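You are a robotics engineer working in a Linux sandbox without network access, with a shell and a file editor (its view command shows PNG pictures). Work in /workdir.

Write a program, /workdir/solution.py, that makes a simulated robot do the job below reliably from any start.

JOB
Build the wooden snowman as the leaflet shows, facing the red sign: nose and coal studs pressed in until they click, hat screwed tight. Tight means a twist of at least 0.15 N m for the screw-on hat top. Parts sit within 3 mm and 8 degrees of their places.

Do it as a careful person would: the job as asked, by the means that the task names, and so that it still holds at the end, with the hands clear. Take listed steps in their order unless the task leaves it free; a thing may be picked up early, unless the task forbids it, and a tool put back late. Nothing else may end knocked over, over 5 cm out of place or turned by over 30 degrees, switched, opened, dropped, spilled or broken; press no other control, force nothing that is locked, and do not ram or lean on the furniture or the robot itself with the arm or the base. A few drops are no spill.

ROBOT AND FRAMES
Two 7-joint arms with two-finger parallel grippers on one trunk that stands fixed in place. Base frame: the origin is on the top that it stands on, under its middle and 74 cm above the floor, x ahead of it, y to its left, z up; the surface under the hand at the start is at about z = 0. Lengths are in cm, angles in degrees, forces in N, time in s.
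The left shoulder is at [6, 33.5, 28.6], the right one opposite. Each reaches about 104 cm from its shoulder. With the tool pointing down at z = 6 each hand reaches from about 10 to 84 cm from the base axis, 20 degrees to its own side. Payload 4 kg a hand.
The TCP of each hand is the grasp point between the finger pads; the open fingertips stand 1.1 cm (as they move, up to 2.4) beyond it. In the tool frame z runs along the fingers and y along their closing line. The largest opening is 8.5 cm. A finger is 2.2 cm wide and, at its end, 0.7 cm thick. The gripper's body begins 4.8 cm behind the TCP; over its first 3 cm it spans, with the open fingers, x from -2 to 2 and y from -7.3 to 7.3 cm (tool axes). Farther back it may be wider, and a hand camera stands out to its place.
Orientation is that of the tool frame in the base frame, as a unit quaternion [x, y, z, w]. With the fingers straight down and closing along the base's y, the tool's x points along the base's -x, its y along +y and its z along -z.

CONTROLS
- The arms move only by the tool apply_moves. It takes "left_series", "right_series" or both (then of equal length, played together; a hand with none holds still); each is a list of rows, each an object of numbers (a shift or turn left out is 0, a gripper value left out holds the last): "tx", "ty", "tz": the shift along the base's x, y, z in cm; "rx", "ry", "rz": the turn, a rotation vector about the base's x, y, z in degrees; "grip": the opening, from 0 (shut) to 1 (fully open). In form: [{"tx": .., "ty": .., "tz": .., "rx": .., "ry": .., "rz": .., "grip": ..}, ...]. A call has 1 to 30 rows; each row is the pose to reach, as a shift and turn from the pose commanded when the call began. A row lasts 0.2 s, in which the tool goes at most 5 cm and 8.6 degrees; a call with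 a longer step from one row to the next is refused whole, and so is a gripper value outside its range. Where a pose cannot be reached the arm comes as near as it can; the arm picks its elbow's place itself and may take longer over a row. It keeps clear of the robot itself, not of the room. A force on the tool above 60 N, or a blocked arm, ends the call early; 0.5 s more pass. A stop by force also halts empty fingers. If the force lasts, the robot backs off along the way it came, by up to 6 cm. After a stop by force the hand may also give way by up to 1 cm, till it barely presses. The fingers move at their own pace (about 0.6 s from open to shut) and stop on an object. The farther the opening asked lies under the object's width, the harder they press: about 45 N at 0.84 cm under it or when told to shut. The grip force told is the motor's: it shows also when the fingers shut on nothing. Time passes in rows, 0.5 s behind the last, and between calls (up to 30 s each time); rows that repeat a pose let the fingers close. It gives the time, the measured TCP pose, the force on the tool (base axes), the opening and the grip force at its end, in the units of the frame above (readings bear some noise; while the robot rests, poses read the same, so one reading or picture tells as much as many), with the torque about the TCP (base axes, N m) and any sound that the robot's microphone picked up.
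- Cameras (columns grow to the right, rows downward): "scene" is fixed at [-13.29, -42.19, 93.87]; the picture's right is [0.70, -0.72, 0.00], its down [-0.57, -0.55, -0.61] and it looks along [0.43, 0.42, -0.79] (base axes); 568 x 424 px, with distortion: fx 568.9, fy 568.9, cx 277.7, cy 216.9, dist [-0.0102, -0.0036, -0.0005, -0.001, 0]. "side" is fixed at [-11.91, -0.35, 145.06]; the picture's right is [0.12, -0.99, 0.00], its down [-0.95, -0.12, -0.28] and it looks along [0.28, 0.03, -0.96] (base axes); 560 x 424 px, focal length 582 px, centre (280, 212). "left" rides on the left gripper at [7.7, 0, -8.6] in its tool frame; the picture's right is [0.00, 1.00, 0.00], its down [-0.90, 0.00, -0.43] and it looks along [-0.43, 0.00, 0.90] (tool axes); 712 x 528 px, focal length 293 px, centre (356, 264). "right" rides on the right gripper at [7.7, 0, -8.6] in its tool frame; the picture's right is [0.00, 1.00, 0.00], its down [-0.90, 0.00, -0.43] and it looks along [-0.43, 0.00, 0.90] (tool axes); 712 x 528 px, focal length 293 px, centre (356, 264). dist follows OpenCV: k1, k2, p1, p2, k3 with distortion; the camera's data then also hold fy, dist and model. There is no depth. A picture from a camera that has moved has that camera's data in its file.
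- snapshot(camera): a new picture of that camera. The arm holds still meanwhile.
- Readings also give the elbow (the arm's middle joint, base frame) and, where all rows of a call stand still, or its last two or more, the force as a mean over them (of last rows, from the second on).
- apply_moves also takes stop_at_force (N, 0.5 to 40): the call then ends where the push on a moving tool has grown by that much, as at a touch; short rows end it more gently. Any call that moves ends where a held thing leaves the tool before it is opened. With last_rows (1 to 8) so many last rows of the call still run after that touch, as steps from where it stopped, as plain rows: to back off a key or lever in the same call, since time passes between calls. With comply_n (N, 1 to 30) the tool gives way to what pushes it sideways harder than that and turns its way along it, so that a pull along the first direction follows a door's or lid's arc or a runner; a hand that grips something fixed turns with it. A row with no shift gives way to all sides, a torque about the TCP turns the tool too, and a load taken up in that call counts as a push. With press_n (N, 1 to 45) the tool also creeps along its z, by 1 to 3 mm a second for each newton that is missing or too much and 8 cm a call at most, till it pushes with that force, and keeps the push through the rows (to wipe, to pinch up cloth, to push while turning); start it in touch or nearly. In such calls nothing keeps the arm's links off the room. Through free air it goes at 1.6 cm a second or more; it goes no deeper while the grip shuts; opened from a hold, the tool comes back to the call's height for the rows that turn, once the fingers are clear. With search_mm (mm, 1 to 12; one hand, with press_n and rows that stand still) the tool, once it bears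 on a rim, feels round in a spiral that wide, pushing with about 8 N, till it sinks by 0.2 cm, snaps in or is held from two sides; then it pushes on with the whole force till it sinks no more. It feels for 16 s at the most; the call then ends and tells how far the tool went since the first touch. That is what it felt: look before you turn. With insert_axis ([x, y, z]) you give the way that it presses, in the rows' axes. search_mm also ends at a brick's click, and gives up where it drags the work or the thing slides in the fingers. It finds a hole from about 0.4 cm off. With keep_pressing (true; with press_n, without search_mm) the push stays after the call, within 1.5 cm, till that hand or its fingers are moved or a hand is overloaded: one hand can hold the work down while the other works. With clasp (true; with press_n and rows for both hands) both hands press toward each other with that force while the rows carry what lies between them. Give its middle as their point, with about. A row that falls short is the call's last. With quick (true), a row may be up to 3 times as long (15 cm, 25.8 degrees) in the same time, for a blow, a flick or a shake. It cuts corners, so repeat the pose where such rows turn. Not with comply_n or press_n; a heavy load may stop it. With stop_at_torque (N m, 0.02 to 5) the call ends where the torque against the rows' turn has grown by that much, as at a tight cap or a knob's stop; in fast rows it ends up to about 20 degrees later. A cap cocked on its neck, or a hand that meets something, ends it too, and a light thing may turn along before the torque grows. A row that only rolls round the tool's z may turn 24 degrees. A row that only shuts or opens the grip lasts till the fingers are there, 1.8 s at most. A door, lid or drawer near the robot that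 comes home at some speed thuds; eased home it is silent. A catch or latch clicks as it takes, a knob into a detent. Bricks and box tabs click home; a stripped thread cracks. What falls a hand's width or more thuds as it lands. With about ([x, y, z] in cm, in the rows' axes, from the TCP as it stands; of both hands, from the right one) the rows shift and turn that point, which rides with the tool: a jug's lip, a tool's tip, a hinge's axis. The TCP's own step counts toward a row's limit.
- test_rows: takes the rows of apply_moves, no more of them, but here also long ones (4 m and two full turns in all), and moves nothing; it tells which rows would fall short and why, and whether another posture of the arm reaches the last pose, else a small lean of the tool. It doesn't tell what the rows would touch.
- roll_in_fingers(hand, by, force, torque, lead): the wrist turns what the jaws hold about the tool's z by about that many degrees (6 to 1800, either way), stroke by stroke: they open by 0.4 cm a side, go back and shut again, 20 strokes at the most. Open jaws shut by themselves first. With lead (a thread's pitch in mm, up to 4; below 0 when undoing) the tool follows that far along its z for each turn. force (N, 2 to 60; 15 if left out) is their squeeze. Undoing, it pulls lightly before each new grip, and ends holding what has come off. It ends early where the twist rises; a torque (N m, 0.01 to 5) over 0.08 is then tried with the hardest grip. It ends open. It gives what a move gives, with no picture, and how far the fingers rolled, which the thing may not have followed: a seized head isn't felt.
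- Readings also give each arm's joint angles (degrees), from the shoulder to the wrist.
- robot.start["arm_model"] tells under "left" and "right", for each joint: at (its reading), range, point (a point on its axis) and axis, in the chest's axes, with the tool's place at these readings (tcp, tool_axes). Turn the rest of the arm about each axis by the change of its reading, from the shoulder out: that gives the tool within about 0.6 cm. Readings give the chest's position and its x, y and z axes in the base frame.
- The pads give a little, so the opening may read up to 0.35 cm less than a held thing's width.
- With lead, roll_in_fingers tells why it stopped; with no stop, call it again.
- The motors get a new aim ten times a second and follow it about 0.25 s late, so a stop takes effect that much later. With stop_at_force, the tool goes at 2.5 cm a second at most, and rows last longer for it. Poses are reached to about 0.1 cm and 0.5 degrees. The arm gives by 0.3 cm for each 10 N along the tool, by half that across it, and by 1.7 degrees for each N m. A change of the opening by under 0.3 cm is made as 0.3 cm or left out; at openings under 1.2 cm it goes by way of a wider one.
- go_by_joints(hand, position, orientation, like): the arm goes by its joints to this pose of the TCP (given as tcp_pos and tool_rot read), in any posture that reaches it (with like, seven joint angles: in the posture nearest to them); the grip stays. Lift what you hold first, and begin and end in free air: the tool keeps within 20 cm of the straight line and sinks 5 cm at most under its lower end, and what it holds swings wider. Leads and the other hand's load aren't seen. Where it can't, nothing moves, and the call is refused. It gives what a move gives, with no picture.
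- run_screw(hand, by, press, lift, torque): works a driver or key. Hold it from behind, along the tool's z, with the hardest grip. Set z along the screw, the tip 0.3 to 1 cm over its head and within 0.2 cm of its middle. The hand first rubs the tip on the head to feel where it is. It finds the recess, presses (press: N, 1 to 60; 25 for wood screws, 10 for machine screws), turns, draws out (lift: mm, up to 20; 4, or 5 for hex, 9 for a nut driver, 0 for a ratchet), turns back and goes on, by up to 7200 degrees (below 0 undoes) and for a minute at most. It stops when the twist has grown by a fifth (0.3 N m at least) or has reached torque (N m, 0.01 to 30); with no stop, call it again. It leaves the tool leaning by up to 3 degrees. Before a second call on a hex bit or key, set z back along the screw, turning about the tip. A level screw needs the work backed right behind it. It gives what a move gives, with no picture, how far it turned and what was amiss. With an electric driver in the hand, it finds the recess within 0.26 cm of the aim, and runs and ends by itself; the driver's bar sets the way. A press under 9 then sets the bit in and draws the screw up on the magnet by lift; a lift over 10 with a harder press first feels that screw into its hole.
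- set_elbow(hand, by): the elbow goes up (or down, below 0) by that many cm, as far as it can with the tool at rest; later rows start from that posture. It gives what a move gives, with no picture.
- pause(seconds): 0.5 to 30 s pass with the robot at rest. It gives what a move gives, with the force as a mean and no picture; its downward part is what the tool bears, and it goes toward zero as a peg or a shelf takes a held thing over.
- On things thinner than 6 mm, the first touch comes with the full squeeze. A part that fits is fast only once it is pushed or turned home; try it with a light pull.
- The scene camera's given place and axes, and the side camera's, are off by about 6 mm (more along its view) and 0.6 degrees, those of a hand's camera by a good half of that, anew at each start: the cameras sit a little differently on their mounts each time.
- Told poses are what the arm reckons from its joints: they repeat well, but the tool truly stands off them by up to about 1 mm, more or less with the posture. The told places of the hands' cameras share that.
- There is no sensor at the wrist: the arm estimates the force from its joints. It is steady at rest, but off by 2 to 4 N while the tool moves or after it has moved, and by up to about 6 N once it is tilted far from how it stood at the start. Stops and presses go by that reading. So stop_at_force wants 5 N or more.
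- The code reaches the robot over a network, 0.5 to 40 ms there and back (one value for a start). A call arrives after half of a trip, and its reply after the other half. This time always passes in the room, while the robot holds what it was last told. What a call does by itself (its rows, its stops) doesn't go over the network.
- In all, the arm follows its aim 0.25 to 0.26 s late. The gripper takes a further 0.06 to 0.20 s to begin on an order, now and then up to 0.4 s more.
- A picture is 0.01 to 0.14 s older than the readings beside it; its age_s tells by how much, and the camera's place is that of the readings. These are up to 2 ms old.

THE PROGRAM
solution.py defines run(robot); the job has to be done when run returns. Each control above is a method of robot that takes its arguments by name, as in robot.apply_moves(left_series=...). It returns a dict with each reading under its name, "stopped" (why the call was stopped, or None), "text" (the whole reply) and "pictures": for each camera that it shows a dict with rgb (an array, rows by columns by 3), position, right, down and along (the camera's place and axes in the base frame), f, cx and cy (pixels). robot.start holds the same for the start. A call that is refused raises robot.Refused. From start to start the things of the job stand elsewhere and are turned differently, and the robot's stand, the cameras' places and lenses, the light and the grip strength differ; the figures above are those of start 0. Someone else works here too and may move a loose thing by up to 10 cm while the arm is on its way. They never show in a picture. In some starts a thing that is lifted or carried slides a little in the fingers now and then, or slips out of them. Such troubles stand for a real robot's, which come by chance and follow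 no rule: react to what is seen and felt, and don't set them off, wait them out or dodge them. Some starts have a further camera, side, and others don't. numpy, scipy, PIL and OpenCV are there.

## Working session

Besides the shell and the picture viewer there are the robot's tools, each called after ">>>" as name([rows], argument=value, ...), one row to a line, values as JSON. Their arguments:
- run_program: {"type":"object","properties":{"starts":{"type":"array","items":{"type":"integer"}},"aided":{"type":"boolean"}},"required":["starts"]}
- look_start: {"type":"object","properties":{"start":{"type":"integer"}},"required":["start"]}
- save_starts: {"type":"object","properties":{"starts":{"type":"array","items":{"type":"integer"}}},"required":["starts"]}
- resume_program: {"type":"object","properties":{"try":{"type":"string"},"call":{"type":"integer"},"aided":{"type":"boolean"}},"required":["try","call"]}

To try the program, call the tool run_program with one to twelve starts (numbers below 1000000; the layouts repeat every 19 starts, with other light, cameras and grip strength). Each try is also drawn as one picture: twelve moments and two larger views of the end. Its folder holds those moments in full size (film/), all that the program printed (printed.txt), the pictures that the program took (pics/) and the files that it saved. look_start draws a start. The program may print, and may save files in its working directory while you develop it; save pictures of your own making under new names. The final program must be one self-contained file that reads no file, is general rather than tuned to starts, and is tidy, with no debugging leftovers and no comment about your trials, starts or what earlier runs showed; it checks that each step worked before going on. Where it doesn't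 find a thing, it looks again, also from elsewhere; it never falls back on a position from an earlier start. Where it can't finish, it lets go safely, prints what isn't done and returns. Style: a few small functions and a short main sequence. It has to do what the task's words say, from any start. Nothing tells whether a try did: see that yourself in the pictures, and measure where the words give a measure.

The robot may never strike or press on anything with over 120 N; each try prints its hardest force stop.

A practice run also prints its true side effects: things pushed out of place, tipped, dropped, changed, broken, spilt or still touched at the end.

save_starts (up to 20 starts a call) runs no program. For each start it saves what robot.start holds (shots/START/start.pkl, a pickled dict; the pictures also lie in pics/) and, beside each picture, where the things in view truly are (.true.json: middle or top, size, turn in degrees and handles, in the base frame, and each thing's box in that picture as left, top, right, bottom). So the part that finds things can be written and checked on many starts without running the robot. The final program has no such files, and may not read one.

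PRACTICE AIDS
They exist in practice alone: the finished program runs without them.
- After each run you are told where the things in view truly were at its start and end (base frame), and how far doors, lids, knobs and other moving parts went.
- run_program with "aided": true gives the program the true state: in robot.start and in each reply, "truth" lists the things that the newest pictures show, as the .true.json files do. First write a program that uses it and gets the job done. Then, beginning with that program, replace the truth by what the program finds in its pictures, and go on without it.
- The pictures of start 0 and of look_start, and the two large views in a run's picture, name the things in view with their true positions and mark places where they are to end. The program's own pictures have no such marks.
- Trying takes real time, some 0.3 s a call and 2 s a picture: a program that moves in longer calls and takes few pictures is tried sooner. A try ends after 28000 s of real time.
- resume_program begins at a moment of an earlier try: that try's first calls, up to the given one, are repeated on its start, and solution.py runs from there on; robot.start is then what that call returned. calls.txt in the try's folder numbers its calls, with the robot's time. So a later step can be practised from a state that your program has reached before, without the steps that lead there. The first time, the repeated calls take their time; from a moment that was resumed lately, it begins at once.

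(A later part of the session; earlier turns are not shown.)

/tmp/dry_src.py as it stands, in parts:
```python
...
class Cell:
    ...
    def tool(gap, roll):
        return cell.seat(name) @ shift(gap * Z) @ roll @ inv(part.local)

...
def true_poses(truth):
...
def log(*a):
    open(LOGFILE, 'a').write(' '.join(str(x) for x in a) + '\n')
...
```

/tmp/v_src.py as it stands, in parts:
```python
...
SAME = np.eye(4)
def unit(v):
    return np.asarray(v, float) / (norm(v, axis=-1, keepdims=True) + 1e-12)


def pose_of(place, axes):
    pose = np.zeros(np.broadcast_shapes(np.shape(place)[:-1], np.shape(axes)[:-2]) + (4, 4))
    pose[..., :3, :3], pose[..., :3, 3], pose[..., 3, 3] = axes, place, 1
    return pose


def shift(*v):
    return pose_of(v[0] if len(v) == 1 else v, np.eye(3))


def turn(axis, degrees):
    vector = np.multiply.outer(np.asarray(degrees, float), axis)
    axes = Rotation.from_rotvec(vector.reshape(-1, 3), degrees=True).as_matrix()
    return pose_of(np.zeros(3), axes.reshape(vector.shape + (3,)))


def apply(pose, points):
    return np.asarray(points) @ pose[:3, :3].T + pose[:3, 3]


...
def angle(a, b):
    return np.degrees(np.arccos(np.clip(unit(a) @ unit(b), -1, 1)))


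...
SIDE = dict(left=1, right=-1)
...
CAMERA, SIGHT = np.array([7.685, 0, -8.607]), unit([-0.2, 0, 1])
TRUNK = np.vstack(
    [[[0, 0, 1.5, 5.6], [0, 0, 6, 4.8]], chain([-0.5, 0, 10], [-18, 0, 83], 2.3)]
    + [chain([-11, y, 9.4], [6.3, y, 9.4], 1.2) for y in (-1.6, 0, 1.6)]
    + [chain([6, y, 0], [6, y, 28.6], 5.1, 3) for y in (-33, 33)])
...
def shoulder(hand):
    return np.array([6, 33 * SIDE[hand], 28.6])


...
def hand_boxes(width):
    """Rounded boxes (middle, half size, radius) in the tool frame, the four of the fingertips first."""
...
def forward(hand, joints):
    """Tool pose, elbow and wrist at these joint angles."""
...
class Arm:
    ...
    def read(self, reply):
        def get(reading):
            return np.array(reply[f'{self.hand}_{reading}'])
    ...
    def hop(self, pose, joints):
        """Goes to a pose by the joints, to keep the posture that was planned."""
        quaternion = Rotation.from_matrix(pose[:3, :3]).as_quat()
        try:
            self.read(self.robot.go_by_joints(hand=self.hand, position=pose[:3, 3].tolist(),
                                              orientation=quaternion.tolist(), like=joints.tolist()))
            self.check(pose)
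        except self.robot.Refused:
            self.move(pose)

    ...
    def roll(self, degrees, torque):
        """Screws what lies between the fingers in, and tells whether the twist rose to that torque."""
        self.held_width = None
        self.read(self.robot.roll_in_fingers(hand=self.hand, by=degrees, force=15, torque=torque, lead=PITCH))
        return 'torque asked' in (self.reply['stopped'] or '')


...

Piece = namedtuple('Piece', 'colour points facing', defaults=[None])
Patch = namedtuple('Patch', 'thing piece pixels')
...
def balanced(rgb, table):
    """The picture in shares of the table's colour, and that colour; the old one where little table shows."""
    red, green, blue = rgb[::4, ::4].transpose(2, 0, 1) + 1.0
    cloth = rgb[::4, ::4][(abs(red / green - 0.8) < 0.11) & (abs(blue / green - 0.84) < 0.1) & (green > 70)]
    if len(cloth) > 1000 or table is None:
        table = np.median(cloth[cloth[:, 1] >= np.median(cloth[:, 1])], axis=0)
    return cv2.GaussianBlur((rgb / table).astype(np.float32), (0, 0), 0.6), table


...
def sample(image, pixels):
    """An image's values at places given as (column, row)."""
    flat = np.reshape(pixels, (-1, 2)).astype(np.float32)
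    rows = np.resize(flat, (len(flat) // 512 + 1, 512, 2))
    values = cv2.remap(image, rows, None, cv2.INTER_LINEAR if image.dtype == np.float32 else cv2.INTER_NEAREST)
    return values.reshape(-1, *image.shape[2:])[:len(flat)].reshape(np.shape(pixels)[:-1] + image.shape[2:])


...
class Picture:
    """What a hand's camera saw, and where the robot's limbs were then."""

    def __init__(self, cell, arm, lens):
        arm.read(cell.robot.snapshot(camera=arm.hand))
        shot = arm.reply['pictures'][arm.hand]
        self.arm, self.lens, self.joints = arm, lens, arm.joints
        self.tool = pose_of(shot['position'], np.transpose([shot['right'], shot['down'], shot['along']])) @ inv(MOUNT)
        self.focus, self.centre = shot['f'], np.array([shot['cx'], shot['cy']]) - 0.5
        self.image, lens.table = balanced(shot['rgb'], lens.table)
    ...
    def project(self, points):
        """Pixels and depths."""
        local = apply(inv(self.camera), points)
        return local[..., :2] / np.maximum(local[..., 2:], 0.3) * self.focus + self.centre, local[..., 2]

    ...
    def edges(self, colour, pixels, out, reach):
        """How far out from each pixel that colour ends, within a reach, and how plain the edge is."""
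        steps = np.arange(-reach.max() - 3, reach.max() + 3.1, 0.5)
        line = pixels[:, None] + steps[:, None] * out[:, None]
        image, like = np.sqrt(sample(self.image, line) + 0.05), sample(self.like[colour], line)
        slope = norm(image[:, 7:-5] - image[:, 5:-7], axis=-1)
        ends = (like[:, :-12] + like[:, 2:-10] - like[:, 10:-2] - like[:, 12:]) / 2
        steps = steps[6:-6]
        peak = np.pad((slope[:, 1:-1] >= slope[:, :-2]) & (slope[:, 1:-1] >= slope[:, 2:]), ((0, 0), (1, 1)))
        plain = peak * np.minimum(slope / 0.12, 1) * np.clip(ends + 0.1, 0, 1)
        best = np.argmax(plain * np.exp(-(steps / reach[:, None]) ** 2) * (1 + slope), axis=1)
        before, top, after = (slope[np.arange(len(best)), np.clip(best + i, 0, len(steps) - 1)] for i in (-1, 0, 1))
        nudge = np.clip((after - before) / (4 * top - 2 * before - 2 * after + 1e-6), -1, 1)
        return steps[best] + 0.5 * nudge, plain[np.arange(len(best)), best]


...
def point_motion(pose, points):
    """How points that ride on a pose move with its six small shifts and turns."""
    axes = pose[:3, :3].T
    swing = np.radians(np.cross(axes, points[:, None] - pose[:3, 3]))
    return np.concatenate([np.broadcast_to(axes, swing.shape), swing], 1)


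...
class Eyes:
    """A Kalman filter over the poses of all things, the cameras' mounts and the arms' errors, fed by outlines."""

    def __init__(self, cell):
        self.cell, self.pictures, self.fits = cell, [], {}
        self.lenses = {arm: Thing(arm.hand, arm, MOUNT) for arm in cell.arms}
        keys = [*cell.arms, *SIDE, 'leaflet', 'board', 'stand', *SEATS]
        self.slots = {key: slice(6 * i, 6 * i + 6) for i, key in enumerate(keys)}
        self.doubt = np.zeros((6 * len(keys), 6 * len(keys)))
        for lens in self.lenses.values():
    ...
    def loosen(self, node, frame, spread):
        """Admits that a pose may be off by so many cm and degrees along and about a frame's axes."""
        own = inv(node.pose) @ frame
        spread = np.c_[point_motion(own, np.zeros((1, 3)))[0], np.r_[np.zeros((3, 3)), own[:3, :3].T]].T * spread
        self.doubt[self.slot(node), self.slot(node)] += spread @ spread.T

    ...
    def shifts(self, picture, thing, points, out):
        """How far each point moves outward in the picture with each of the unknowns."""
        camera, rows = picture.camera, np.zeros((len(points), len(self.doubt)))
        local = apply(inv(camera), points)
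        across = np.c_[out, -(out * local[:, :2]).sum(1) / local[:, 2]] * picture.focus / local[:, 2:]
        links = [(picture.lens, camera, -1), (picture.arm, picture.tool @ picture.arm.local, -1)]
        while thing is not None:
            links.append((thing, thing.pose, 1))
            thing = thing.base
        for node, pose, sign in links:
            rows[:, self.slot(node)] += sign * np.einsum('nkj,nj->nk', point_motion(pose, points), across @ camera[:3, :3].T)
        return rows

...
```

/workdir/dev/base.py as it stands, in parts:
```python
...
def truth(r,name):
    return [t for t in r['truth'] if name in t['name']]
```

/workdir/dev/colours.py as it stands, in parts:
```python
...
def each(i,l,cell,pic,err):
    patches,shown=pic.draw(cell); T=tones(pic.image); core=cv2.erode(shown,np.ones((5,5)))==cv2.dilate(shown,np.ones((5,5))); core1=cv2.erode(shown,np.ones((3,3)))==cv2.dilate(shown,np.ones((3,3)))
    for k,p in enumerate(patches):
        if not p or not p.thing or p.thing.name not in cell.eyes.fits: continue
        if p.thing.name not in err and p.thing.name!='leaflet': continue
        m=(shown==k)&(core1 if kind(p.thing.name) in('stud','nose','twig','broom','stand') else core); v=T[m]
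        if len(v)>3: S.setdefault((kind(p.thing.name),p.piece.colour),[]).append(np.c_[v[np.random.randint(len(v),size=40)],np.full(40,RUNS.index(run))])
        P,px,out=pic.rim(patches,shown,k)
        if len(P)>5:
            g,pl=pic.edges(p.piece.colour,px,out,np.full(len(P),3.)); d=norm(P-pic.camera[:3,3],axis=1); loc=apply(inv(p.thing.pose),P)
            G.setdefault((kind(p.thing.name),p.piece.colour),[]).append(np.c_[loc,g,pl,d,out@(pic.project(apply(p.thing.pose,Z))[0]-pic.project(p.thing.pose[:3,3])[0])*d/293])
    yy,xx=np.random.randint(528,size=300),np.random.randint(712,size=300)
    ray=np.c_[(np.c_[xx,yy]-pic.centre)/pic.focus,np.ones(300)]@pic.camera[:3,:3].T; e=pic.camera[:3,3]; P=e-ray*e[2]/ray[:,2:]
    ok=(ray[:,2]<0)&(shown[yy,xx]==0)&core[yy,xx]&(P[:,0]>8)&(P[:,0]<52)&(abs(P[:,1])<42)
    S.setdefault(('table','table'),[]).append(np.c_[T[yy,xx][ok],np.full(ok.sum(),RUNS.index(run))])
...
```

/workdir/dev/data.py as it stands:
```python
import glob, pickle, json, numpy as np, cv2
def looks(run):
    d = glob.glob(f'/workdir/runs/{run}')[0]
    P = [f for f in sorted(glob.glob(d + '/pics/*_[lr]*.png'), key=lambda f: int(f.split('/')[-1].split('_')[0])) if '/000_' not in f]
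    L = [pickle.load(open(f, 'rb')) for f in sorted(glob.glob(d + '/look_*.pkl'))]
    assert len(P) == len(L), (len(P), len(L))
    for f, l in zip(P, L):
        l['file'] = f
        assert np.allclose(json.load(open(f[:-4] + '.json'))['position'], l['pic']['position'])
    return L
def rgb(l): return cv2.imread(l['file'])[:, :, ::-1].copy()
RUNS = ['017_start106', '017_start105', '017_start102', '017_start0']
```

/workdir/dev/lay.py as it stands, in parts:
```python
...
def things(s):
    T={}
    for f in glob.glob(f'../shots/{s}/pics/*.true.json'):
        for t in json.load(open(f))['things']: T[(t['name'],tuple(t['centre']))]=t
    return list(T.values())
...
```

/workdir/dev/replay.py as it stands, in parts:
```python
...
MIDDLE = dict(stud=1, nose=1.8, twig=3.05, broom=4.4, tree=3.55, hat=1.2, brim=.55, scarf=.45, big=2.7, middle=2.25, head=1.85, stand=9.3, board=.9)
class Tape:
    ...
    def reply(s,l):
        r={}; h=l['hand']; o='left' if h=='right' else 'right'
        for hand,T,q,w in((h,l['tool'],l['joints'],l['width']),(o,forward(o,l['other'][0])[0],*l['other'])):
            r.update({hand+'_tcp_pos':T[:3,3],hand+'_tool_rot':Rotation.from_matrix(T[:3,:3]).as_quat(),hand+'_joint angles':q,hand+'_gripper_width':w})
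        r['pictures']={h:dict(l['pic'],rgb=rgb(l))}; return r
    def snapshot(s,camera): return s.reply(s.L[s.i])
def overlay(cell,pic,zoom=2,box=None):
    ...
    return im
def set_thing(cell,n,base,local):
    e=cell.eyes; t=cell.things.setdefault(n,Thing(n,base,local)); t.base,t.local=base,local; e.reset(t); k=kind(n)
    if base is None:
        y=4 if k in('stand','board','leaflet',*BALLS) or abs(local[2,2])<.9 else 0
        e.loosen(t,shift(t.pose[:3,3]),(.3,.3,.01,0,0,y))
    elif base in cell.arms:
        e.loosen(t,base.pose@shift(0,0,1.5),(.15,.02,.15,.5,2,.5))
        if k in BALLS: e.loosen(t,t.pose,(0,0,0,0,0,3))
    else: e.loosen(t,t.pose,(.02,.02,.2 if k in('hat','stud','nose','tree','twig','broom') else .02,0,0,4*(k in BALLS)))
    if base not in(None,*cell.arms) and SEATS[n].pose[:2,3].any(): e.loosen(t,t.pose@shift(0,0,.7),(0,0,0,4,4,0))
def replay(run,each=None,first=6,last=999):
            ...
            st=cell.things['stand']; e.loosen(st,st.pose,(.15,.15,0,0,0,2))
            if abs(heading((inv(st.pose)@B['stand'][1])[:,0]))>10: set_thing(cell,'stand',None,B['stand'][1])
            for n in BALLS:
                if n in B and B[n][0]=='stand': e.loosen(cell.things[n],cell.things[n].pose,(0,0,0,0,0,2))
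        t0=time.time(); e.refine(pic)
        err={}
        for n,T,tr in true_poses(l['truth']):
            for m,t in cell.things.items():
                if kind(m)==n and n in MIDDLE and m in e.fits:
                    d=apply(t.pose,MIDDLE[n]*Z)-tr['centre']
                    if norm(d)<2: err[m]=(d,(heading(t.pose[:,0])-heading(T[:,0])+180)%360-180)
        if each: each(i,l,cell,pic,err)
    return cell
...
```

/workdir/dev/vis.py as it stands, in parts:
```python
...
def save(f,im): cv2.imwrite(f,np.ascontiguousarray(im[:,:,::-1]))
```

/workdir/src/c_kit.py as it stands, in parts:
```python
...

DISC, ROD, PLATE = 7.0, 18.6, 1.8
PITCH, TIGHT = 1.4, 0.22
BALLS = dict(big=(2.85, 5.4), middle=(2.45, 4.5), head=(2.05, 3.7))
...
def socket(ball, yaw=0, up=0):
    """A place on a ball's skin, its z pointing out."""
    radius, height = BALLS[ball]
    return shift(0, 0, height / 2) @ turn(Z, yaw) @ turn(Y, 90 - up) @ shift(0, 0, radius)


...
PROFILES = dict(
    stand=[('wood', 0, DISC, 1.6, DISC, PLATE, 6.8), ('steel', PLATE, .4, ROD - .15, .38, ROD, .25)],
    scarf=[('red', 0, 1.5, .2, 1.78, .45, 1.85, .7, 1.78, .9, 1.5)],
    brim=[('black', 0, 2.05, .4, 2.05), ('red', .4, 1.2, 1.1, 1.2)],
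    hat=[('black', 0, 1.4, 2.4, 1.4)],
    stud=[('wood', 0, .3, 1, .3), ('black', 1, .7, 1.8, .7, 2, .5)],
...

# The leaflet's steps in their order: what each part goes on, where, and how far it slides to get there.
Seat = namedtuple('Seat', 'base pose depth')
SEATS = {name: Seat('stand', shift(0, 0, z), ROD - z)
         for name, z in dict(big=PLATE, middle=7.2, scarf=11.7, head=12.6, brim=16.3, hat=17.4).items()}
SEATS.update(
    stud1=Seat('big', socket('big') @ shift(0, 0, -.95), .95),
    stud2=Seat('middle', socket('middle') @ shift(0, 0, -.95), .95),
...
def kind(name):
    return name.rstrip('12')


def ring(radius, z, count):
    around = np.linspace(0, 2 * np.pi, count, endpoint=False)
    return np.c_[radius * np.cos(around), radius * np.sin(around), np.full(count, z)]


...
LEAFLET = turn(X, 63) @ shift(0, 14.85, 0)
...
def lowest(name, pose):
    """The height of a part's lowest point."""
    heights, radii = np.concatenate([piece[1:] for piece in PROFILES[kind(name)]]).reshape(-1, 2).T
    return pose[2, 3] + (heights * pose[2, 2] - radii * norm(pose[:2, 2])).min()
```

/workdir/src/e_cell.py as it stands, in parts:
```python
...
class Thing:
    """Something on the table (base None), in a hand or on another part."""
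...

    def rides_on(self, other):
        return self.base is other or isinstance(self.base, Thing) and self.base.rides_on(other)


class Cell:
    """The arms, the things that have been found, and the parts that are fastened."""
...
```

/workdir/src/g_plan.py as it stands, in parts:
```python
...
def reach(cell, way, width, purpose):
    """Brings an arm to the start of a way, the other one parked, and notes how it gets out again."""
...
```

```bash
cd /workdir; cat > src/f_1look.py <<'E'
# ---------------------------------------------------------------- how things look

Piece = namedtuple('Piece', 'colour points facing', defaults=[None])
Patch = namedtuple('Patch', 'far thing piece pixels', defaults=[None])
MOUNT = shift(CAMERA) @ turn(Y, -25.5) @ turn(Z, 90)
BEAD = np.vstack([ring(np.cos(up), np.sin(up), 8) for up in np.linspace(-1.3, 1.3, 5)])

# Each colour against the table's: mean and spread of log(red / green), log(blue / green) and log(green).
COLOURS = dict(
    table=((0, 0, -.15), (.035, .03, .4)),
    white=((.2, .09, .05), (.045, .06, .33)),
    black=((.12, .07, -1.1), (.09, .08, .38)),
    red=((1.15, .15, -1), (.38, .07, .55)),
    orange=((.76, -.48, -.35), (.1, .18, .3)),
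    wood=((.39, -.2, -.15), (.06, .07, .38)),
    brown=((.47, -.33, -1.1), (.12, .12, .28)),
    straw=((.37, -.53, -.4), (.07, .13, .3)),
    fir=((-.38, -.27, -.55), (.14, .07, .28)))


def block(*sides):
    return np.array(np.meshgrid(*sides), float).reshape(3, -1).T


def turned(colour, *profile):
    return Piece(colour, np.vstack([ring(r, z, int(20 + 5 * r)) for z, r in np.reshape(profile, (-1, 2))]))


def spot(pose, radius):
    return Piece('hole', apply(pose, ring(radius, 0, 16)), pose[:3, 2])


def shapes():
    """The convex pieces of each thing, with the marks that are on them."""
    shape = {name: [turned(*piece) for piece in pieces] for name, pieces in PROFILES.items()}
    shape['board'] = [Piece('wood', block((-10.5, 10.5), (-5.2, 5.2), (0, PLATE)))]
    shape['leaflet'] = [Piece('white', apply(LEAFLET, block((-21, 21), (-14.85, 14.85), 0)))]
    shape['stand'] += [Piece('red', block((4.2, 5.8), (-3, 3), PLATE), Z)]
    shape['stand'] += [spot(SEATS[name].pose @ shift(1.35 * Z), .33) for name in ('broom', 'tree')]
    for ball, (_, height) in BALLS.items():
        shape[ball] += [spot(socket(ball) @ shift(-.09 * Z), .33), spot(shift(height * Z), .47), spot(turn(Y, 180), .47)]
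    shape['middle'] += [spot(socket('middle', yaw, 35) @ shift(-.09 * Z), .33) for yaw in (90, -90)]
    shape['head'] += [spot(socket('head', yaw, 24), .2) for yaw in (24, -24)]
    return shape


SHAPES = shapes()


def balanced(rgb, table):
    """The picture in shares of the table's colour, and that colour; the old one where little table shows."""
    pixels = rgb[::4, ::4].reshape(-1, 3) + 1.0
    red, green, blue = pixels.T
    cloth = pixels[(abs(red / green - 0.8) < 0.11) & (abs(blue / green - 0.84) < 0.1) & (green > 70)]
    if len(cloth) > 1000:
        table = np.median(cloth[cloth[:, 1] >= np.median(cloth[:, 1])], axis=0)
    return cv2.GaussianBlur((rgb / table).astype(np.float32), (0, 0), 0.6), table


def likeness(image):
    """For each colour, how surely each pixel has it; a hole is darker than what is round it."""
    red, green, blue = np.moveaxis(np.log(image + 0.08), -1, 0)
    tones = red - green, blue - green, green
    odds = {name: (1 + sum(((tone - m) / s) ** 2 for tone, m, s in zip(tones, mean, spread)) / 6) ** -4.5
            / np.float32(np.prod(spread)) for name, (mean, spread) in COLOURS.items()}
    total = sum(odds.values()) + 0.05
    like = {name: odds[name] / total for name in odds}
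    dip = cv2.morphologyEx(green, cv2.MORPH_BLACKHAT, np.ones((27, 27)))
    return dict(like, steel=like['white'] + like['black'], hole=np.clip(2 * dip - 0.4, 0, 1))


def sample(image, pixels):
    """An image's values at places given as (column, row)."""
    flat = np.reshape(pixels, (-1, 2)).astype(np.float32)
    rows = np.resize(flat, (len(flat) // 512 + 1, 512, 2))
    values = cv2.remap(image, rows, None, cv2.INTER_LINEAR if image.dtype == np.float32 else cv2.INTER_NEAREST)
    return values.reshape(-1, *image.shape[2:])[:len(flat)].reshape(np.shape(pixels)[:-1] + image.shape[2:])


def sunk(cell, thing):
    """The height on a thing's axis up to which its rod or peg is hidden in other things."""
    if thing.name == 'stand':
        return max((SEATS[name].pose[2, 3] + length(name) for name, part in cell.things.items()
                    if part.base is thing and name in ON_ROD), default=0)
    if isinstance(thing.base, Thing) and thing.name not in ON_ROD:
        return SEATS[thing.name].depth - thing.offset()[2, 3]
    on_board = thing.base is None and kind(thing.name) in ON_BOARD and thing.pose[2, 2] > 0.9
    return PLATE - thing.pose[2, 3] if on_board else 0


def layers_of(cell, thing, eye):
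    """A thing's pieces where they are, with their distances; wide flat ones count as behind all else."""
    pose, floor, layers = thing.pose, sunk(cell, thing), []
    for colour, points, facing in SHAPES[kind(thing.name)]:
        if facing is not None:
            if unit(eye - apply(pose, points[0])) @ pose[:3, :3] @ facing > 0.35:
                layers.append(Patch(layers[0].far - 0.001, thing, Piece(colour, apply(pose, points), facing)))
            continue
        wide = np.ptp(points[:, 0]) > 12
        if wide or points[:, 2].max() > floor:
            points = apply(pose, points if wide else np.maximum(points, [-np.inf, -np.inf, floor]))
            layers.append(Patch(norm(points.mean(0) - eye) + 100 * wide, thing, Piece(colour, points)))
    return layers


class Picture:
    """What a hand's camera saw, and where the robot's limbs were then."""

    def __init__(self, cell, arm, lens):
        arm.read(cell.robot.snapshot(camera=arm.hand))
        shot = arm.reply['pictures'][arm.hand]
        self.arm, self.lens, self.joints = arm, lens, arm.joints
        self.tool = pose_of(shot['position'], np.transpose([shot['right'], shot['down'], shot['along']])) @ inv(MOUNT)
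        self.focus, self.centre = shot['f'], np.array([shot['cx'], shot['cy']]) - 0.5
        self.image, lens.table = balanced(shot['rgb'], lens.table)
        self.like = likeness(self.image)
        arm.bias = shift(self.tool[:3, 3] - arm.reading[:3, 3])
        self.limbs = [sphere[:3] + sphere[3] * BEAD for sphere in TRUNK]
        for each in cell.arms:
            _, elbow, wrist = forward(each.hand, each.joints)
            self.limbs += [apply(each.pose, box[:3] + block(*[(-half, half) for half in box[3:6] + box[6]]))
                           for box in hand_boxes(each.width)[:9 if each is arm else None]]
            places = np.r_[np.linspace(shoulder(each.hand), elbow, 8), np.linspace(elbow, wrist, 6)]
            self.limbs += [place + 5.5 * BEAD for place in places]
        self.draw(cell)

    def project(self, points):
        """Pixels and depths."""
        local = apply(inv(self.camera), points)
        return local[..., :2] / np.maximum(local[..., 2:], 0.3) * self.focus + self.centre, local[..., 2]

    def within(self, pixels, depths):
        return (abs(pixels - self.centre) < self.centre - 4).all(-1) & (depths > 4)

    def draw(self, cell):
        """Lists the known pieces from back to front, and works out which of them each pixel should show."""
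        self.camera = self.tool @ self.arm.local @ self.lens.local
        self.eye = self.camera[:3, 3]
        layers = [Patch(norm(points.mean(0) - self.eye), None, Piece('limb', points)) for points in self.limbs]
        layers += [layer for thing in cell.things.values() for layer in layers_of(cell, thing, self.eye)]
        self.patches, self.shown = [Patch(np.inf, None, Piece('table', None))], np.zeros(self.image.shape[:2], np.int16)
        for layer in sorted(layers, key=lambda layer: -layer.far):
            pixels, depths = self.project(layer.piece.points)
            if depths.max() > 2 and (pixels.max(0) > 0).all() and (pixels.min(0) < 2 * self.centre).all():
                outline = cv2.convexHull(np.clip(pixels, -9000, 9000).round().astype(np.int32))
                cv2.fillConvexPoly(self.shown, outline, len(self.patches))
                if layer.thing is None:
                    cv2.polylines(self.shown, [outline], True, len(self.patches), 5)
                self.patches.append(layer._replace(pixels=pixels))

    def explained(self, colour):
        """Which patches have that colour, or any colour."""
        return np.array([patch.piece.colour in (colour, 'limb') for patch in self.patches])

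    def evidence(self, colour, points):
        """How much of a colour shows at these points, and whether that tells anything about something new there."""
        pixels, depths = self.project(points)
        far = np.array([0 if patch.thing and patch.thing.name == 'leaflet' else patch.far for patch in self.patches])
        far[self.explained(colour)] = 0
        plain = far[sample(self.shown, pixels)] > norm(points - self.eye, axis=-1)
        return sample(self.like[colour], pixels), plain & self.within(pixels, depths)

    def colouring(self, thing):
        """How many pixels should show a thing, and what shares of them have its colours and the table's."""
        sums = np.zeros(3)
        for index, patch in enumerate(self.patches):
            if patch.thing is thing and patch.piece.colour in COLOURS:
                there = self.shown == index
                sums += there.sum(), self.like[patch.piece.colour][there].sum(), self.like['table'][there].sum()
        return sums[0], *sums[1:] / (sums[0] + 1e-9)

    def rim(self, index):
        """Points on a patch's outline that are in plain view, with their pixels and outward directions."""
        patch = self.patches[index]
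        loop = cv2.convexHull(patch.pixels.astype(np.float32), returnPoints=False)[:, 0]
        loop = np.r_[loop, loop[0]]
        sides = np.diff(patch.pixels[loop], axis=0)
        gone = np.r_[0, np.cumsum(norm(sides, axis=1))]
        at = np.linspace(0, gone[-1], int(np.clip(gone[-1] / 3, 10, 150)) + 2)[1:-1]
        points = np.transpose([np.interp(at, gone, column) for column in patch.piece.points[loop].T])
        out = unit(sides[np.clip(np.searchsorted(gone, at) - 1, 0, len(sides) - 1)] @ [[0, -1], [1, 0]])
        pixels, depths = self.project(points)
        inner, outer = sample(self.shown, pixels - 1.5 * out), sample(self.shown, pixels + 2.5 * out)
        clear = (inner == index) & (outer < index) & ~self.explained(patch.piece.colour)[outer]
        clear &= self.within(pixels, depths)
        return points[clear], pixels[clear], out[clear]

    def edges(self, colour, pixels, out, reach):
        """How far out from each pixel that colour ends, within a reach, and how plain the edge is."""
        steps = np.arange(-reach.max() - 3, reach.max() + 3.1, 0.5)
        line = pixels[:, None] + steps[:, None] * out[:, None]
        image, like, steps = sample(self.image, line), sample(self.like[colour], line), steps[6:-6]
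        slope = norm(image[:, 7:-5] ** POWER - image[:, 5:-7] ** POWER, axis=-1)
        contrast = norm(np.sqrt(image[:, 8:-4] + 0.05) - np.sqrt(image[:, 4:-8] + 0.05), axis=-1)
        ends = (like[:, :-12] + like[:, 2:-10] - like[:, 10:-2] - like[:, 12:]) / 2
        peak = np.pad((slope[:, 1:-1] >= slope[:, :-2]) & (slope[:, 1:-1] >= slope[:, 2:]), ((0, 0), (1, 1)))
        plain = peak * np.minimum(contrast / 0.2, 1) * np.clip(ends + 0.1, 0, 1)
        best = np.argmax(plain * np.exp(-(steps / reach[:, None]) ** 2) * (1 + contrast), axis=1)
        before, top, after = (slope[np.arange(len(best)), np.clip(best + i, 0, len(steps) - 1)] for i in (-1, 0, 1))
        nudge = np.clip((after - before) / (4 * top - 2 * before - 2 * after + 1e-6), -1, 1)
        return steps[best] + 0.5 * nudge, plain[np.arange(len(best)), best]
POWER = 1.5
E
cat > src/f_2find.py <<'E'
# ---------------------------------------------------------------- finding things

COMPASS = ring(1, 0, 12)[:, :2].T
ALONG = np.array([[.125], [.375], [.625], [.875]])
Find = namedtuple('Find', 'merit share pose')


def sketch(name):
    """A thing's rough look: one piece for each colour, the largest first."""
    pieces = []
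    for colour in dict.fromkeys(piece.colour for piece in SHAPES[name] if piece.colour in COLOURS):
        points = np.vstack([piece.points for piece in SHAPES[name] if piece.colour == colour])
        pieces.append(Piece(colour, points[np.unique(np.argmax(points @ np.r_[BEAD, BEAD @ turn(Z, 22)[:3, :3]].T, 0))]))
    return sorted(pieces, key=lambda piece: -np.ptp(piece.points[:, 0]))


SKETCHES = {name: sketch(name) for name in SHAPES}


def agreement(pictures, pieces, poses, play):
    """For each pose: the pixels of outline in view, and what share has the right colour inside and not outside."""
    seen, right = np.full(len(poses), 1e-6), np.zeros(len(poses))
    for colour, points, facing in pieces:
        points = points @ poses[:, :3, :3].swapaxes(1, 2) + poses[:, None, :3, 3]
        middle = (points.max(1) + points.min(1))[:, None, None] / 2
        for picture in pictures:
            extremes = np.argmax(picture.project(points)[0] @ COMPASS, axis=1)
            corners = np.take_along_axis(points, extremes[..., None], 1)[:, :, None]
            sides, sight = np.roll(corners, -1, 1) - corners, picture.eye - middle
            out = corners + ALONG * sides - middle
            inner, usable = picture.evidence(colour, middle + (1 - play) * out)
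            outer, also = picture.evidence(colour, middle + (1 + play) * out + 0.004 * norm(sight, axis=-1)[..., None] * unit(out))
            weight = usable * also * norm(np.cross(sides, sight), axis=-1) / (sight ** 2).sum(-1) * picture.focus / len(ALONG)
            if facing is not None:
                weight *= (unit(sight) * (poses[:, None, None, :3, :3] @ facing)).sum(-1) > 0.35
            seen, right = seen + weight.sum((1, 2)), right + (weight * inner * (1 - outer)).sum((1, 2))
    return seen, right / seen


def best_guess(pictures, pieces, guesses, spread, posed, plays=(.45, .35, .25, .18, .13, .1, .1)):
    """Breeds from the guesses whose poses agree best with the pictures."""
    chance = np.random.default_rng(len(guesses))
    for play in plays:
        seen, share = agreement(pictures, pieces, posed(guesses), play)
        merit = np.where(seen > 8, (share - 0.25) * seen ** 0.4, -9)
        order = np.argsort(-merit)
        best = Find(merit[order[0]], share[order[0]], posed(guesses[order[:1]])[0])
        guesses = np.tile(guesses[order[:16]], (12, 1))
        guesses[16:] += chance.normal(0, 1, guesses[16:].shape) * spread * play / plays[0]
    return best


def ground(cell, places):
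    """The height of what a thing would rest on there."""
    level = np.zeros(len(places))
    if 'stand' in cell.things:
        level[norm(places[:, :2] - cell.things['stand'].pose[:2, 3], axis=1) < DISC] = PLATE
    if 'board' in cell.things:
        level[(abs(apply(inv(cell.things['board'].pose), places)[:, :2]) < [10.5, 5.2]).all(1)] = PLATE
    return level


def locate(cell, pictures, name):
    """The best resting pose for a thing that the pictures offer; None if none is good."""
    pieces = SKETCHES[kind(name)]
    middle, size = pieces[0].points.mean(0), np.ptp(pieces[0].points[:, 0])

    def posed(guesses):
        poses = turn(Z, guesses[:, 3]) @ turn(Y, guesses[:, 4]) @ shift(-middle)
        return shift(guesses[:, :3] - lowest(name, poses)[:, None] * Z) @ poses

    finds, step = [], min(0.35 * size, 3)
    for tilt in FALLS.get(kind(name), (0,)):
        places = block(np.arange(-8, 70, step), np.arange(-62, 62, step), 0)
        places[:, 2] = 0.4 if kind(name) in ON_BOARD and not tilt else ground(cell, places) * (name in SEATS)
        height = apply(posed(np.array([[0, 0, 0, 0, tilt]]))[0], middle)[2]
        like, usable = np.swapaxes([picture.evidence(pieces[0].colour, places + height * Z) for picture in pictures], 0, 1)
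        votes = (like * usable).sum(0) / (usable.sum(0) + 0.3)
        places = places[np.argsort(-votes)[:min((votes > 0.3).sum(), 250)]]
        lying = tilt % 180 > 0
        yaws = range(0, 360, 24) if lying or name not in SEATS else [180]
        guesses = np.array([[*place, yaw, tilt] for place in places for yaw in yaws])
        if len(guesses):
            find = best_guess(pictures, pieces, guesses, [step / 2, step / 2, 0, 12 * (len(yaws) > 1), 6 * lying], posed)
            finds.append(find._replace(merit=find.merit * (1 if tilt else 1.1)))
    print(name, [(round(f.merit, 1), round(f.share, 2)) for f in finds])  # DEBUG
    best = max(finds, key=lambda find: find.merit, default=None)
    return best.pose if best and best.share > 0.4 else None
E
python - <<'E'
p='/workdir/src/c_kit.py'; s=open(p).read()
s=s.replace("DISC, ROD, PLATE = 7.0, 18.6, 1.8","DISC, ROD, PLATE = 7.08, 18.6, 1.8").replace("1.6, DISC, PLATE, 6.8)","1.6, DISC, PLATE, 6.9)")
s=s.replace("brim=[('black', 0, 2.05, .4, 2.05), ('red', .4, 1.2, 1.1, 1.2)]","brim=[('black', 0, 2.2, .4, 2.2), ('red', .4, 1.26, 1.1, 1.28)]")
s=s.replace("hat=[('black', 0, 1.4, 2.4, 1.4)]","hat=[('black', 0, 1.28, 2.4, 1.41)]")
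s=s.replace("""
# The leaflet's steps""","""# How far from upright they may come to lie when they have fallen.
FALLS = dict(scarf=(0, 60), brim=(0, 50, 140, 180), hat=(0, 90), stud=(90, 115, 180), nose=(104, 75, 0), tree=(0, 55, 108),
             twig=(0, 85), broom=(0, 86))

# The leaflet's steps""")
s=s.replace("SEATS.update(\n    stud1","ON_ROD, ON_BOARD = tuple(SEATS), ('twig', 'broom')\nSEATS.update(\n    stud1")
s=s.replace("def ring(radius","def length(name):\n    return PROFILES[kind(name)][-1][-2]\n\n\ndef ring(radius")
s=s.replace("""    heights, radii = np.concatenate([piece[1:] for piece in PROFILES[kind(name)]]).reshape(-1, 2).T
    return pose[2, 3] + (heights * pose[2, 2] - radii * norm(pose[:2, 2])).min()""","""    heights, radii = np.concatenate([piece[1:] for piece in PROFILES.get(kind(name), [(0, 0, 0)])]).reshape(-1, 2).T
    return pose[..., 2, 3] + (heights * pose[..., 2, 2:3] - radii * norm(pose[..., :2, 2:3], axis=-2)).min(-1)""")
open(p,'w').write(s)
p='/workdir/src/e_cell.py'; s=open(p).read()
s=s.replace("    def rides_on(","""    def offset(self):
        \"\"\"Its pose against that which the leaflet asks for.\"\"\"
        return inv(SEATS[self.name].pose) @ self.local

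    def rides_on(""")
open(p,'w').write(s)
E
cat > src/f_3eyes.py <<'E'
# ---------------------------------------------------------------- keeping track of things

THINGS = ('stand', 'board', 'leaflet', *BALLS, 'brim', 'scarf', 'hat', 'tree', 'broom', 'twig1', 'twig2', 'nose',
          'stud1', 'stud2')
ROUGHNESS = dict(leaflet=.4, board=.05, broom=.08, twig=.06, scarf=.05, tree=.05, brim=.04)


def point_motion(pose, points):
    """How points that ride on a pose move with its six small shifts and turns."""
    axes = pose[:3, :3].T
    swing = np.radians(np.cross(axes, points[:, None] - pose[:3, 3]))
    return np.concatenate([np.broadcast_to(axes, swing.shape), swing], 1)


def nudged(pose, change):
    return pose @ pose_of(change[:3], Rotation.from_rotvec(change[3:], degrees=True).as_matrix())


class Filter:
    """A Kalman filter over the poses of all things, the cameras' mounts and the arms' errors, fed by outlines."""

    def __init__(self, cell):
        self.cell, self.matches = cell, {}
        self.lenses = {arm: Lens(arm) for arm in cell.arms}
        keys = [*cell.arms, *SIDE, *THINGS]
        self.slots = {key: slice(6 * i, 6 * i + 6) for i, key in enumerate(keys)}
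        self.doubt = np.zeros((6 * len(keys), 6 * len(keys)))
        for lens in self.lenses.values():
            self.loosen(lens, lens.pose, (.3, .3, .45, .35, .35, .35))

    def slot(self, node):
        return self.slots[getattr(node, 'name', node)]

    def roll_doubt(self, thing):
        return np.sqrt(abs(np.diag(self.doubt)[self.slot(thing)][5]))

    def reset(self, node):
        self.doubt[self.slot(node)] = self.doubt[:, self.slot(node)] = 0

    def loosen(self, node, frame, spread):
        """Admits that a pose may be off by so many cm and degrees along and about a frame's axes."""
        own = inv(node.pose) @ frame
        spread = np.c_[point_motion(own, np.zeros((1, 3)))[0], np.r_[np.zeros((3, 3)), own[:3, :3].T]].T * spread
        self.doubt[self.slot(node), self.slot(node)] += spread @ spread.T

    def shifts(self, picture, thing, points, out):
        """How far each point moves outward in the picture with each of the unknowns."""
        camera, rows = picture.camera, np.zeros((len(points), len(self.doubt)))
        local = apply(inv(camera), points)
        across = np.c_[out, -(out * local[:, :2]).sum(1) / local[:, 2]] * picture.focus / local[:, 2:] @ camera[:3, :3].T
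        links = [(picture.lens, camera, -1), (picture.arm, picture.tool @ picture.arm.local, -1)]
        while thing is not None:
            links.append((thing, thing.pose, 1))
            thing = thing.base
        for node, pose, sign in links:
            rows[:, self.slot(node)] += sign * np.einsum('nkj,nj->nk', point_motion(pose, points), across)
        return rows

    def measure(self, picture, index, change, share):
        """What one patch's edges tell, as normal equations; the patch as a whole may be a little off or swollen."""
        _, thing, piece, _ = picture.patches[index]
        points, pixels, out = picture.rim(index)
        if len(points) < 4 or piece.facing is not None and self.roll_doubt(thing) > 15:
            return 0
        rows = self.shifts(picture, thing, points, out)
        unsure = np.sqrt(abs((rows @ self.doubt * rows).sum(1))) * share
        gaps, plain = picture.edges(piece.colour, pixels, out, np.clip(2.5 * unsure, 2, 16))
        trust = plain * (plain > 0.2) / (1 + (gaps / (0.7 + unsure)) ** 2) ** 2
        rough = 0.25 + ROUGHNESS.get(kind(thing.name), 0.02) * picture.focus / norm(points[0] - picture.eye)
        self.matches.setdefault(thing.name, []).extend((plain > 0.2) & (abs(gaps) < 1 + rough))
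        full = np.c_[rows, gaps + rows @ change, 0.7 * rough * out, np.full(len(out), rough)] * np.sqrt(trust)[:, None] / 0.6
        full = full.T @ full
        return full[:-3, :-3] - full[:-3, -3:] @ np.linalg.solve(full[-3:, -3:] + np.eye(3), full[-3:, :-3])

    def refine(self, picture, names=THINGS):
        """Fits the outlines of these things to a picture's edges, and notes which points found their edge."""
        arm, lens, size = picture.arm, picture.lens, len(self.doubt)
        if abs(picture.joints - lens.joints).max() > 12:
            self.reset(arm)
            arm.local, lens.joints = SAME, picture.joints
            self.loosen(arm, arm.pose, (.05, .05, .05, .08, .08, .08))
        change = np.zeros(size)
        picture.draw(self.cell)
        for share in (1, .7, .4, .2, .1):
            self.matches, full = {}, np.zeros((size + 1, size + 1))
            for index, patch in enumerate(picture.patches):
                if patch.thing and patch.thing.name in names:
                    full += self.measure(picture, index, change, share)
            doubt = np.linalg.solve(np.eye(size) + self.doubt @ full[:-1, :-1], self.doubt)
            step, change = doubt @ full[:-1, -1] - change, doubt @ full[:-1, -1]
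            for node in (*self.cell.arms, *self.lenses.values(), *self.cell.things.values()):
                node.local = nudged(node.local, step[self.slot(node)])
            picture.draw(self.cell)
        self.doubt = (doubt + doubt.T) / 2


class Lens(Thing):
    """A hand's camera, with the table's colour as it sees it and the posture of its last picture."""

    def __init__(self, arm):
        super().__init__(arm.hand, arm, MOUNT)
        self.table, self.joints = np.array([130, 165, 140]), np.full(7, np.inf)


class Eyes(Filter):
    """Finds the things, follows them from picture to picture, and notices when one is gone."""

    def __init__(self, cell):
        super().__init__(cell)
        self.pictures, self.kit = [], {name: Thing(name, None, SAME) for name in THINGS}

    def put(self, name, base, local):
        thing = self.cell.things[name] = self.kit[name]
        thing.base, thing.local = base, local
        self.reset(thing)
        self.unsettle(thing)

    def forget(self, name):
        self.cell.things.pop(name, None)
        self.cell.fastened.discard(name)

    def unsettle(self, thing):
        """Admits that a thing may have moved a little, in the ways that are open to it."""
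        pose = thing.pose
        self.loosen(thing, pose, (0, 0, 0, 0, 0, 3 * (thing.name in BALLS or thing.name not in SEATS)))
        if isinstance(thing.base, Arm):
            self.loosen(thing, thing.base.pose @ shift(1.5 * Z), (.2, .02, .2, .5, 3, .5))
        elif thing.base is None:
            lying = abs(pose[2, 2]) < 0.995
            self.loosen(thing, shift(pose[:3, 3]), (.3, .3, .15 * lying, 0, 0, 5 * lying))
            self.loosen(thing, pose, (0, 0, 0, 3 * lying, 3 * lying, 0))
        elif thing.name in ON_ROD:
            self.loosen(thing, pose, (.02, .02, .4 if thing.name == 'hat' else .03, 0, 0, 0))
        else:
            self.loosen(thing, pose @ shift(0.7 * Z), (.02, .02, .25, 4, 4, 0))

    def find(self, count):
        """Seeks what is missing in the last so many pictures."""
        pictures = self.pictures[-count:]
        for name in THINGS:
            if name in self.cell.things:
                continue
            for picture in pictures:
                picture.draw(self.cell)
            pose = locate(self.cell, pictures, name)
            if pose is not None:
                self.put(name, None, pose)
                if name in BALLS:
                    self.loosen(self.kit[name], pose, (0, 0, 0, 0, 0, 40))
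                for picture in pictures:
                    self.refine(picture, [name])
E
cat > dev/tfind.py <<'E'
from replay import *
for run in sys.argv[1:] or RUNS:
    tape=Tape(run); cell=Cell(tape); e=cell.eyes; arms={a.hand:a for a in cell.arms}; truth={}
    for i,l in enumerate(tape.L[:6]):
        tape.i=i
        for a in cell.arms: a.read(tape.reply(l))
        arm=arms[l['hand']]; e.pictures.append(Picture(cell,arm,e.lenses[arm]))
        for n,T,tr in true_poses(l['truth']): truth[n,tuple(tr['centre'])]=T
    t=time.time(); e.find(6); print(run,time.time()-t)
    for m,t in cell.things.items():
        c=apply(t.pose,MIDDLE.get(kind(m),0)*Z+(m=='leaflet')*np.array([0,9.65,13.3]))
        d,T=min([(c-p,T) for (n,p),T in truth.items() if n==kind(m)],key=lambda a:norm(a[0]))
        print('  ',m,d,'axis %.0f'%angle(T[:3,2],t.pose[:3,2]),'yaw %.0f'%angle(T[:3,0],t.pose[:3,0]) if m not in SEATS else '')
E
cd dev; export OMP_NUM_THREADS=1; python tfind.py 017_start106
```

```text
stand [(np.float64(9.3), np.float64(0.67))]
board [(np.float64(12.6), np.float64(0.88))]
leaflet [(np.float64(14.1), np.float64(0.96))]
big [(np.float64(9.0), np.float64(0.97))]
middle [(np.float64(7.4), np.float64(0.9))]
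head [(np.float64(7.2), np.float64(0.93))]
brim [(np.float64(0.8), np.float64(0.49)), (np.float64(0.1), np.float64(0.26)), (np.float64(0.1), np.float64(0.26)), (np.float64(0.7), np.float64(0.46))]
scarf [(np.float64(6.7), np.float64(0.84)), (np.float64(2.6), np.float64(0.53))]
hat [(np.float64(2.8), np.float64(0.5)), (np.float64(2.2), np.float64(0.47))]
tree [(np.float64(5.9), np.float64(0.71)), (np.float64(2.9), np.float64(0.51)), (np.float64(2.2), np.float64(0.44))]
broom [(np.float64(2.4), np.float64(0.57)), (np.float64(0.5), np.float64(0.32))]
twig1 [(np.float64(1.1), np.float64(0.34)), (np.float64(-0.9), np.float64(0.17))]
twig2 [(np.float64(1.1), np.float64(0.34)), (np.float64(-0.9), np.float64(0.17))]
nose [(np.float64(3.2), np.float64(0.63)), (np.float64(3.1), np.float64(0.62)), (np.float64(0.2), np.float64(0.27))]
stud1 [(np.float64(0.3), np.float64(0.35)), (np.float64(0.3), np.float64(0.35)), (np.float64(0.3), np.float64(0.37))]
stud2 [(np.float64(0.3), np.float64(0.35)), (np.float64(0.3), np.float64(0.35)), (np.float64(0.3), np.float64(0.37))]
017_start106 24.23003649711609
   stand [-0.04 -0.12 -0.  ] axis 0 yaw 0
   board [-0.11 -1.19 -0.  ] axis 0 yaw 180
   leaflet [-0.58  0.75 -0.  ] axis 0 yaw 0
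   big [-0.06 -0.06 -0.  ] axis 0 
   middle [-0.11 -0.06 -0.05] axis 0 
   head [-0.1  -0.08 -0.05] axis 0 
   brim [-47.04 -59.34  -0.05] axis 0 
   scarf [-0.15 -0.04 -0.05] axis 0 
   hat [-0.08 -0.05  0.  ] axis 0 
   tree [-0.12 -0.05 -0.05] axis 0 
   broom [-0.18  0.07  0.  ] axis 0 
   nose [ 0.07 -0.03  0.36] axis 7 
```

```bash
cd /workdir/dev; export OMP_NUM_THREADS=1; python - <<'E'
s=open('replay.py').read()
s=s.replace("patches,shown=pic.draw(cell)","pic.draw(cell); patches,shown=pic.patches,pic.shown").replace("pic.rim(patches,shown,k)","pic.rim(k)").replace("m in e.fits","m in e.matches")
s=s.replace("def set_thing","""PAL=dict(table=(90,140,100),white=(255,255,255),black=(0,0,0),red=(255,0,0),orange=(255,128,0),wood=(220,180,120),brown=(110,60,20),straw=(255,255,0),fir=(0,255,0))
def classes(pic,zoom=2,box=None):
    im=sum(pic.like[k][...,None]*np.array(PAL[k]) for k in PAL)+(1-sum(pic.like[k] for k in PAL))[...,None]*np.array([0,0,255])
    im=cv2.resize(im.clip(0,255).astype(np.uint8),None,fx=zoom,fy=zoom,interpolation=cv2.INTER_NEAREST)
    if box: im=im[box[1]*zoom:box[3]*zoom,box[0]*zoom:box[2]*zoom]
    return im
def set_thing""")
open('replay.py','w').write(s)
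for f in('colours.py',):
    s=open(f).read()
    s=s.replace("patches,shown=pic.draw(cell)","pic.draw(cell); patches,shown=pic.patches,pic.shown").replace("pic.rim(patches,shown,k)","pic.rim(k)").replace("eyes.fits","eyes.matches").replace("T=tones(pic.image)","r_,g_,b_=np.moveaxis(np.log(pic.image+.08),-1,0); T=np.stack([r_-g_,b_-g_,g_],-1)")
    open(f,'w').write(s)
E
cat >> tfind.py <<'E'
if len(sys.argv)==2: vis.save('m.png',np.vstack([np.hstack([overlay(cell,e.pictures[i],2,(50,40,560,400)),classes(e.pictures[i],2,(50,40,560,400))]) for i in (2,5)]))
E
python tfind.py 017_start106 >/dev/null
```

```text
(no output)
```

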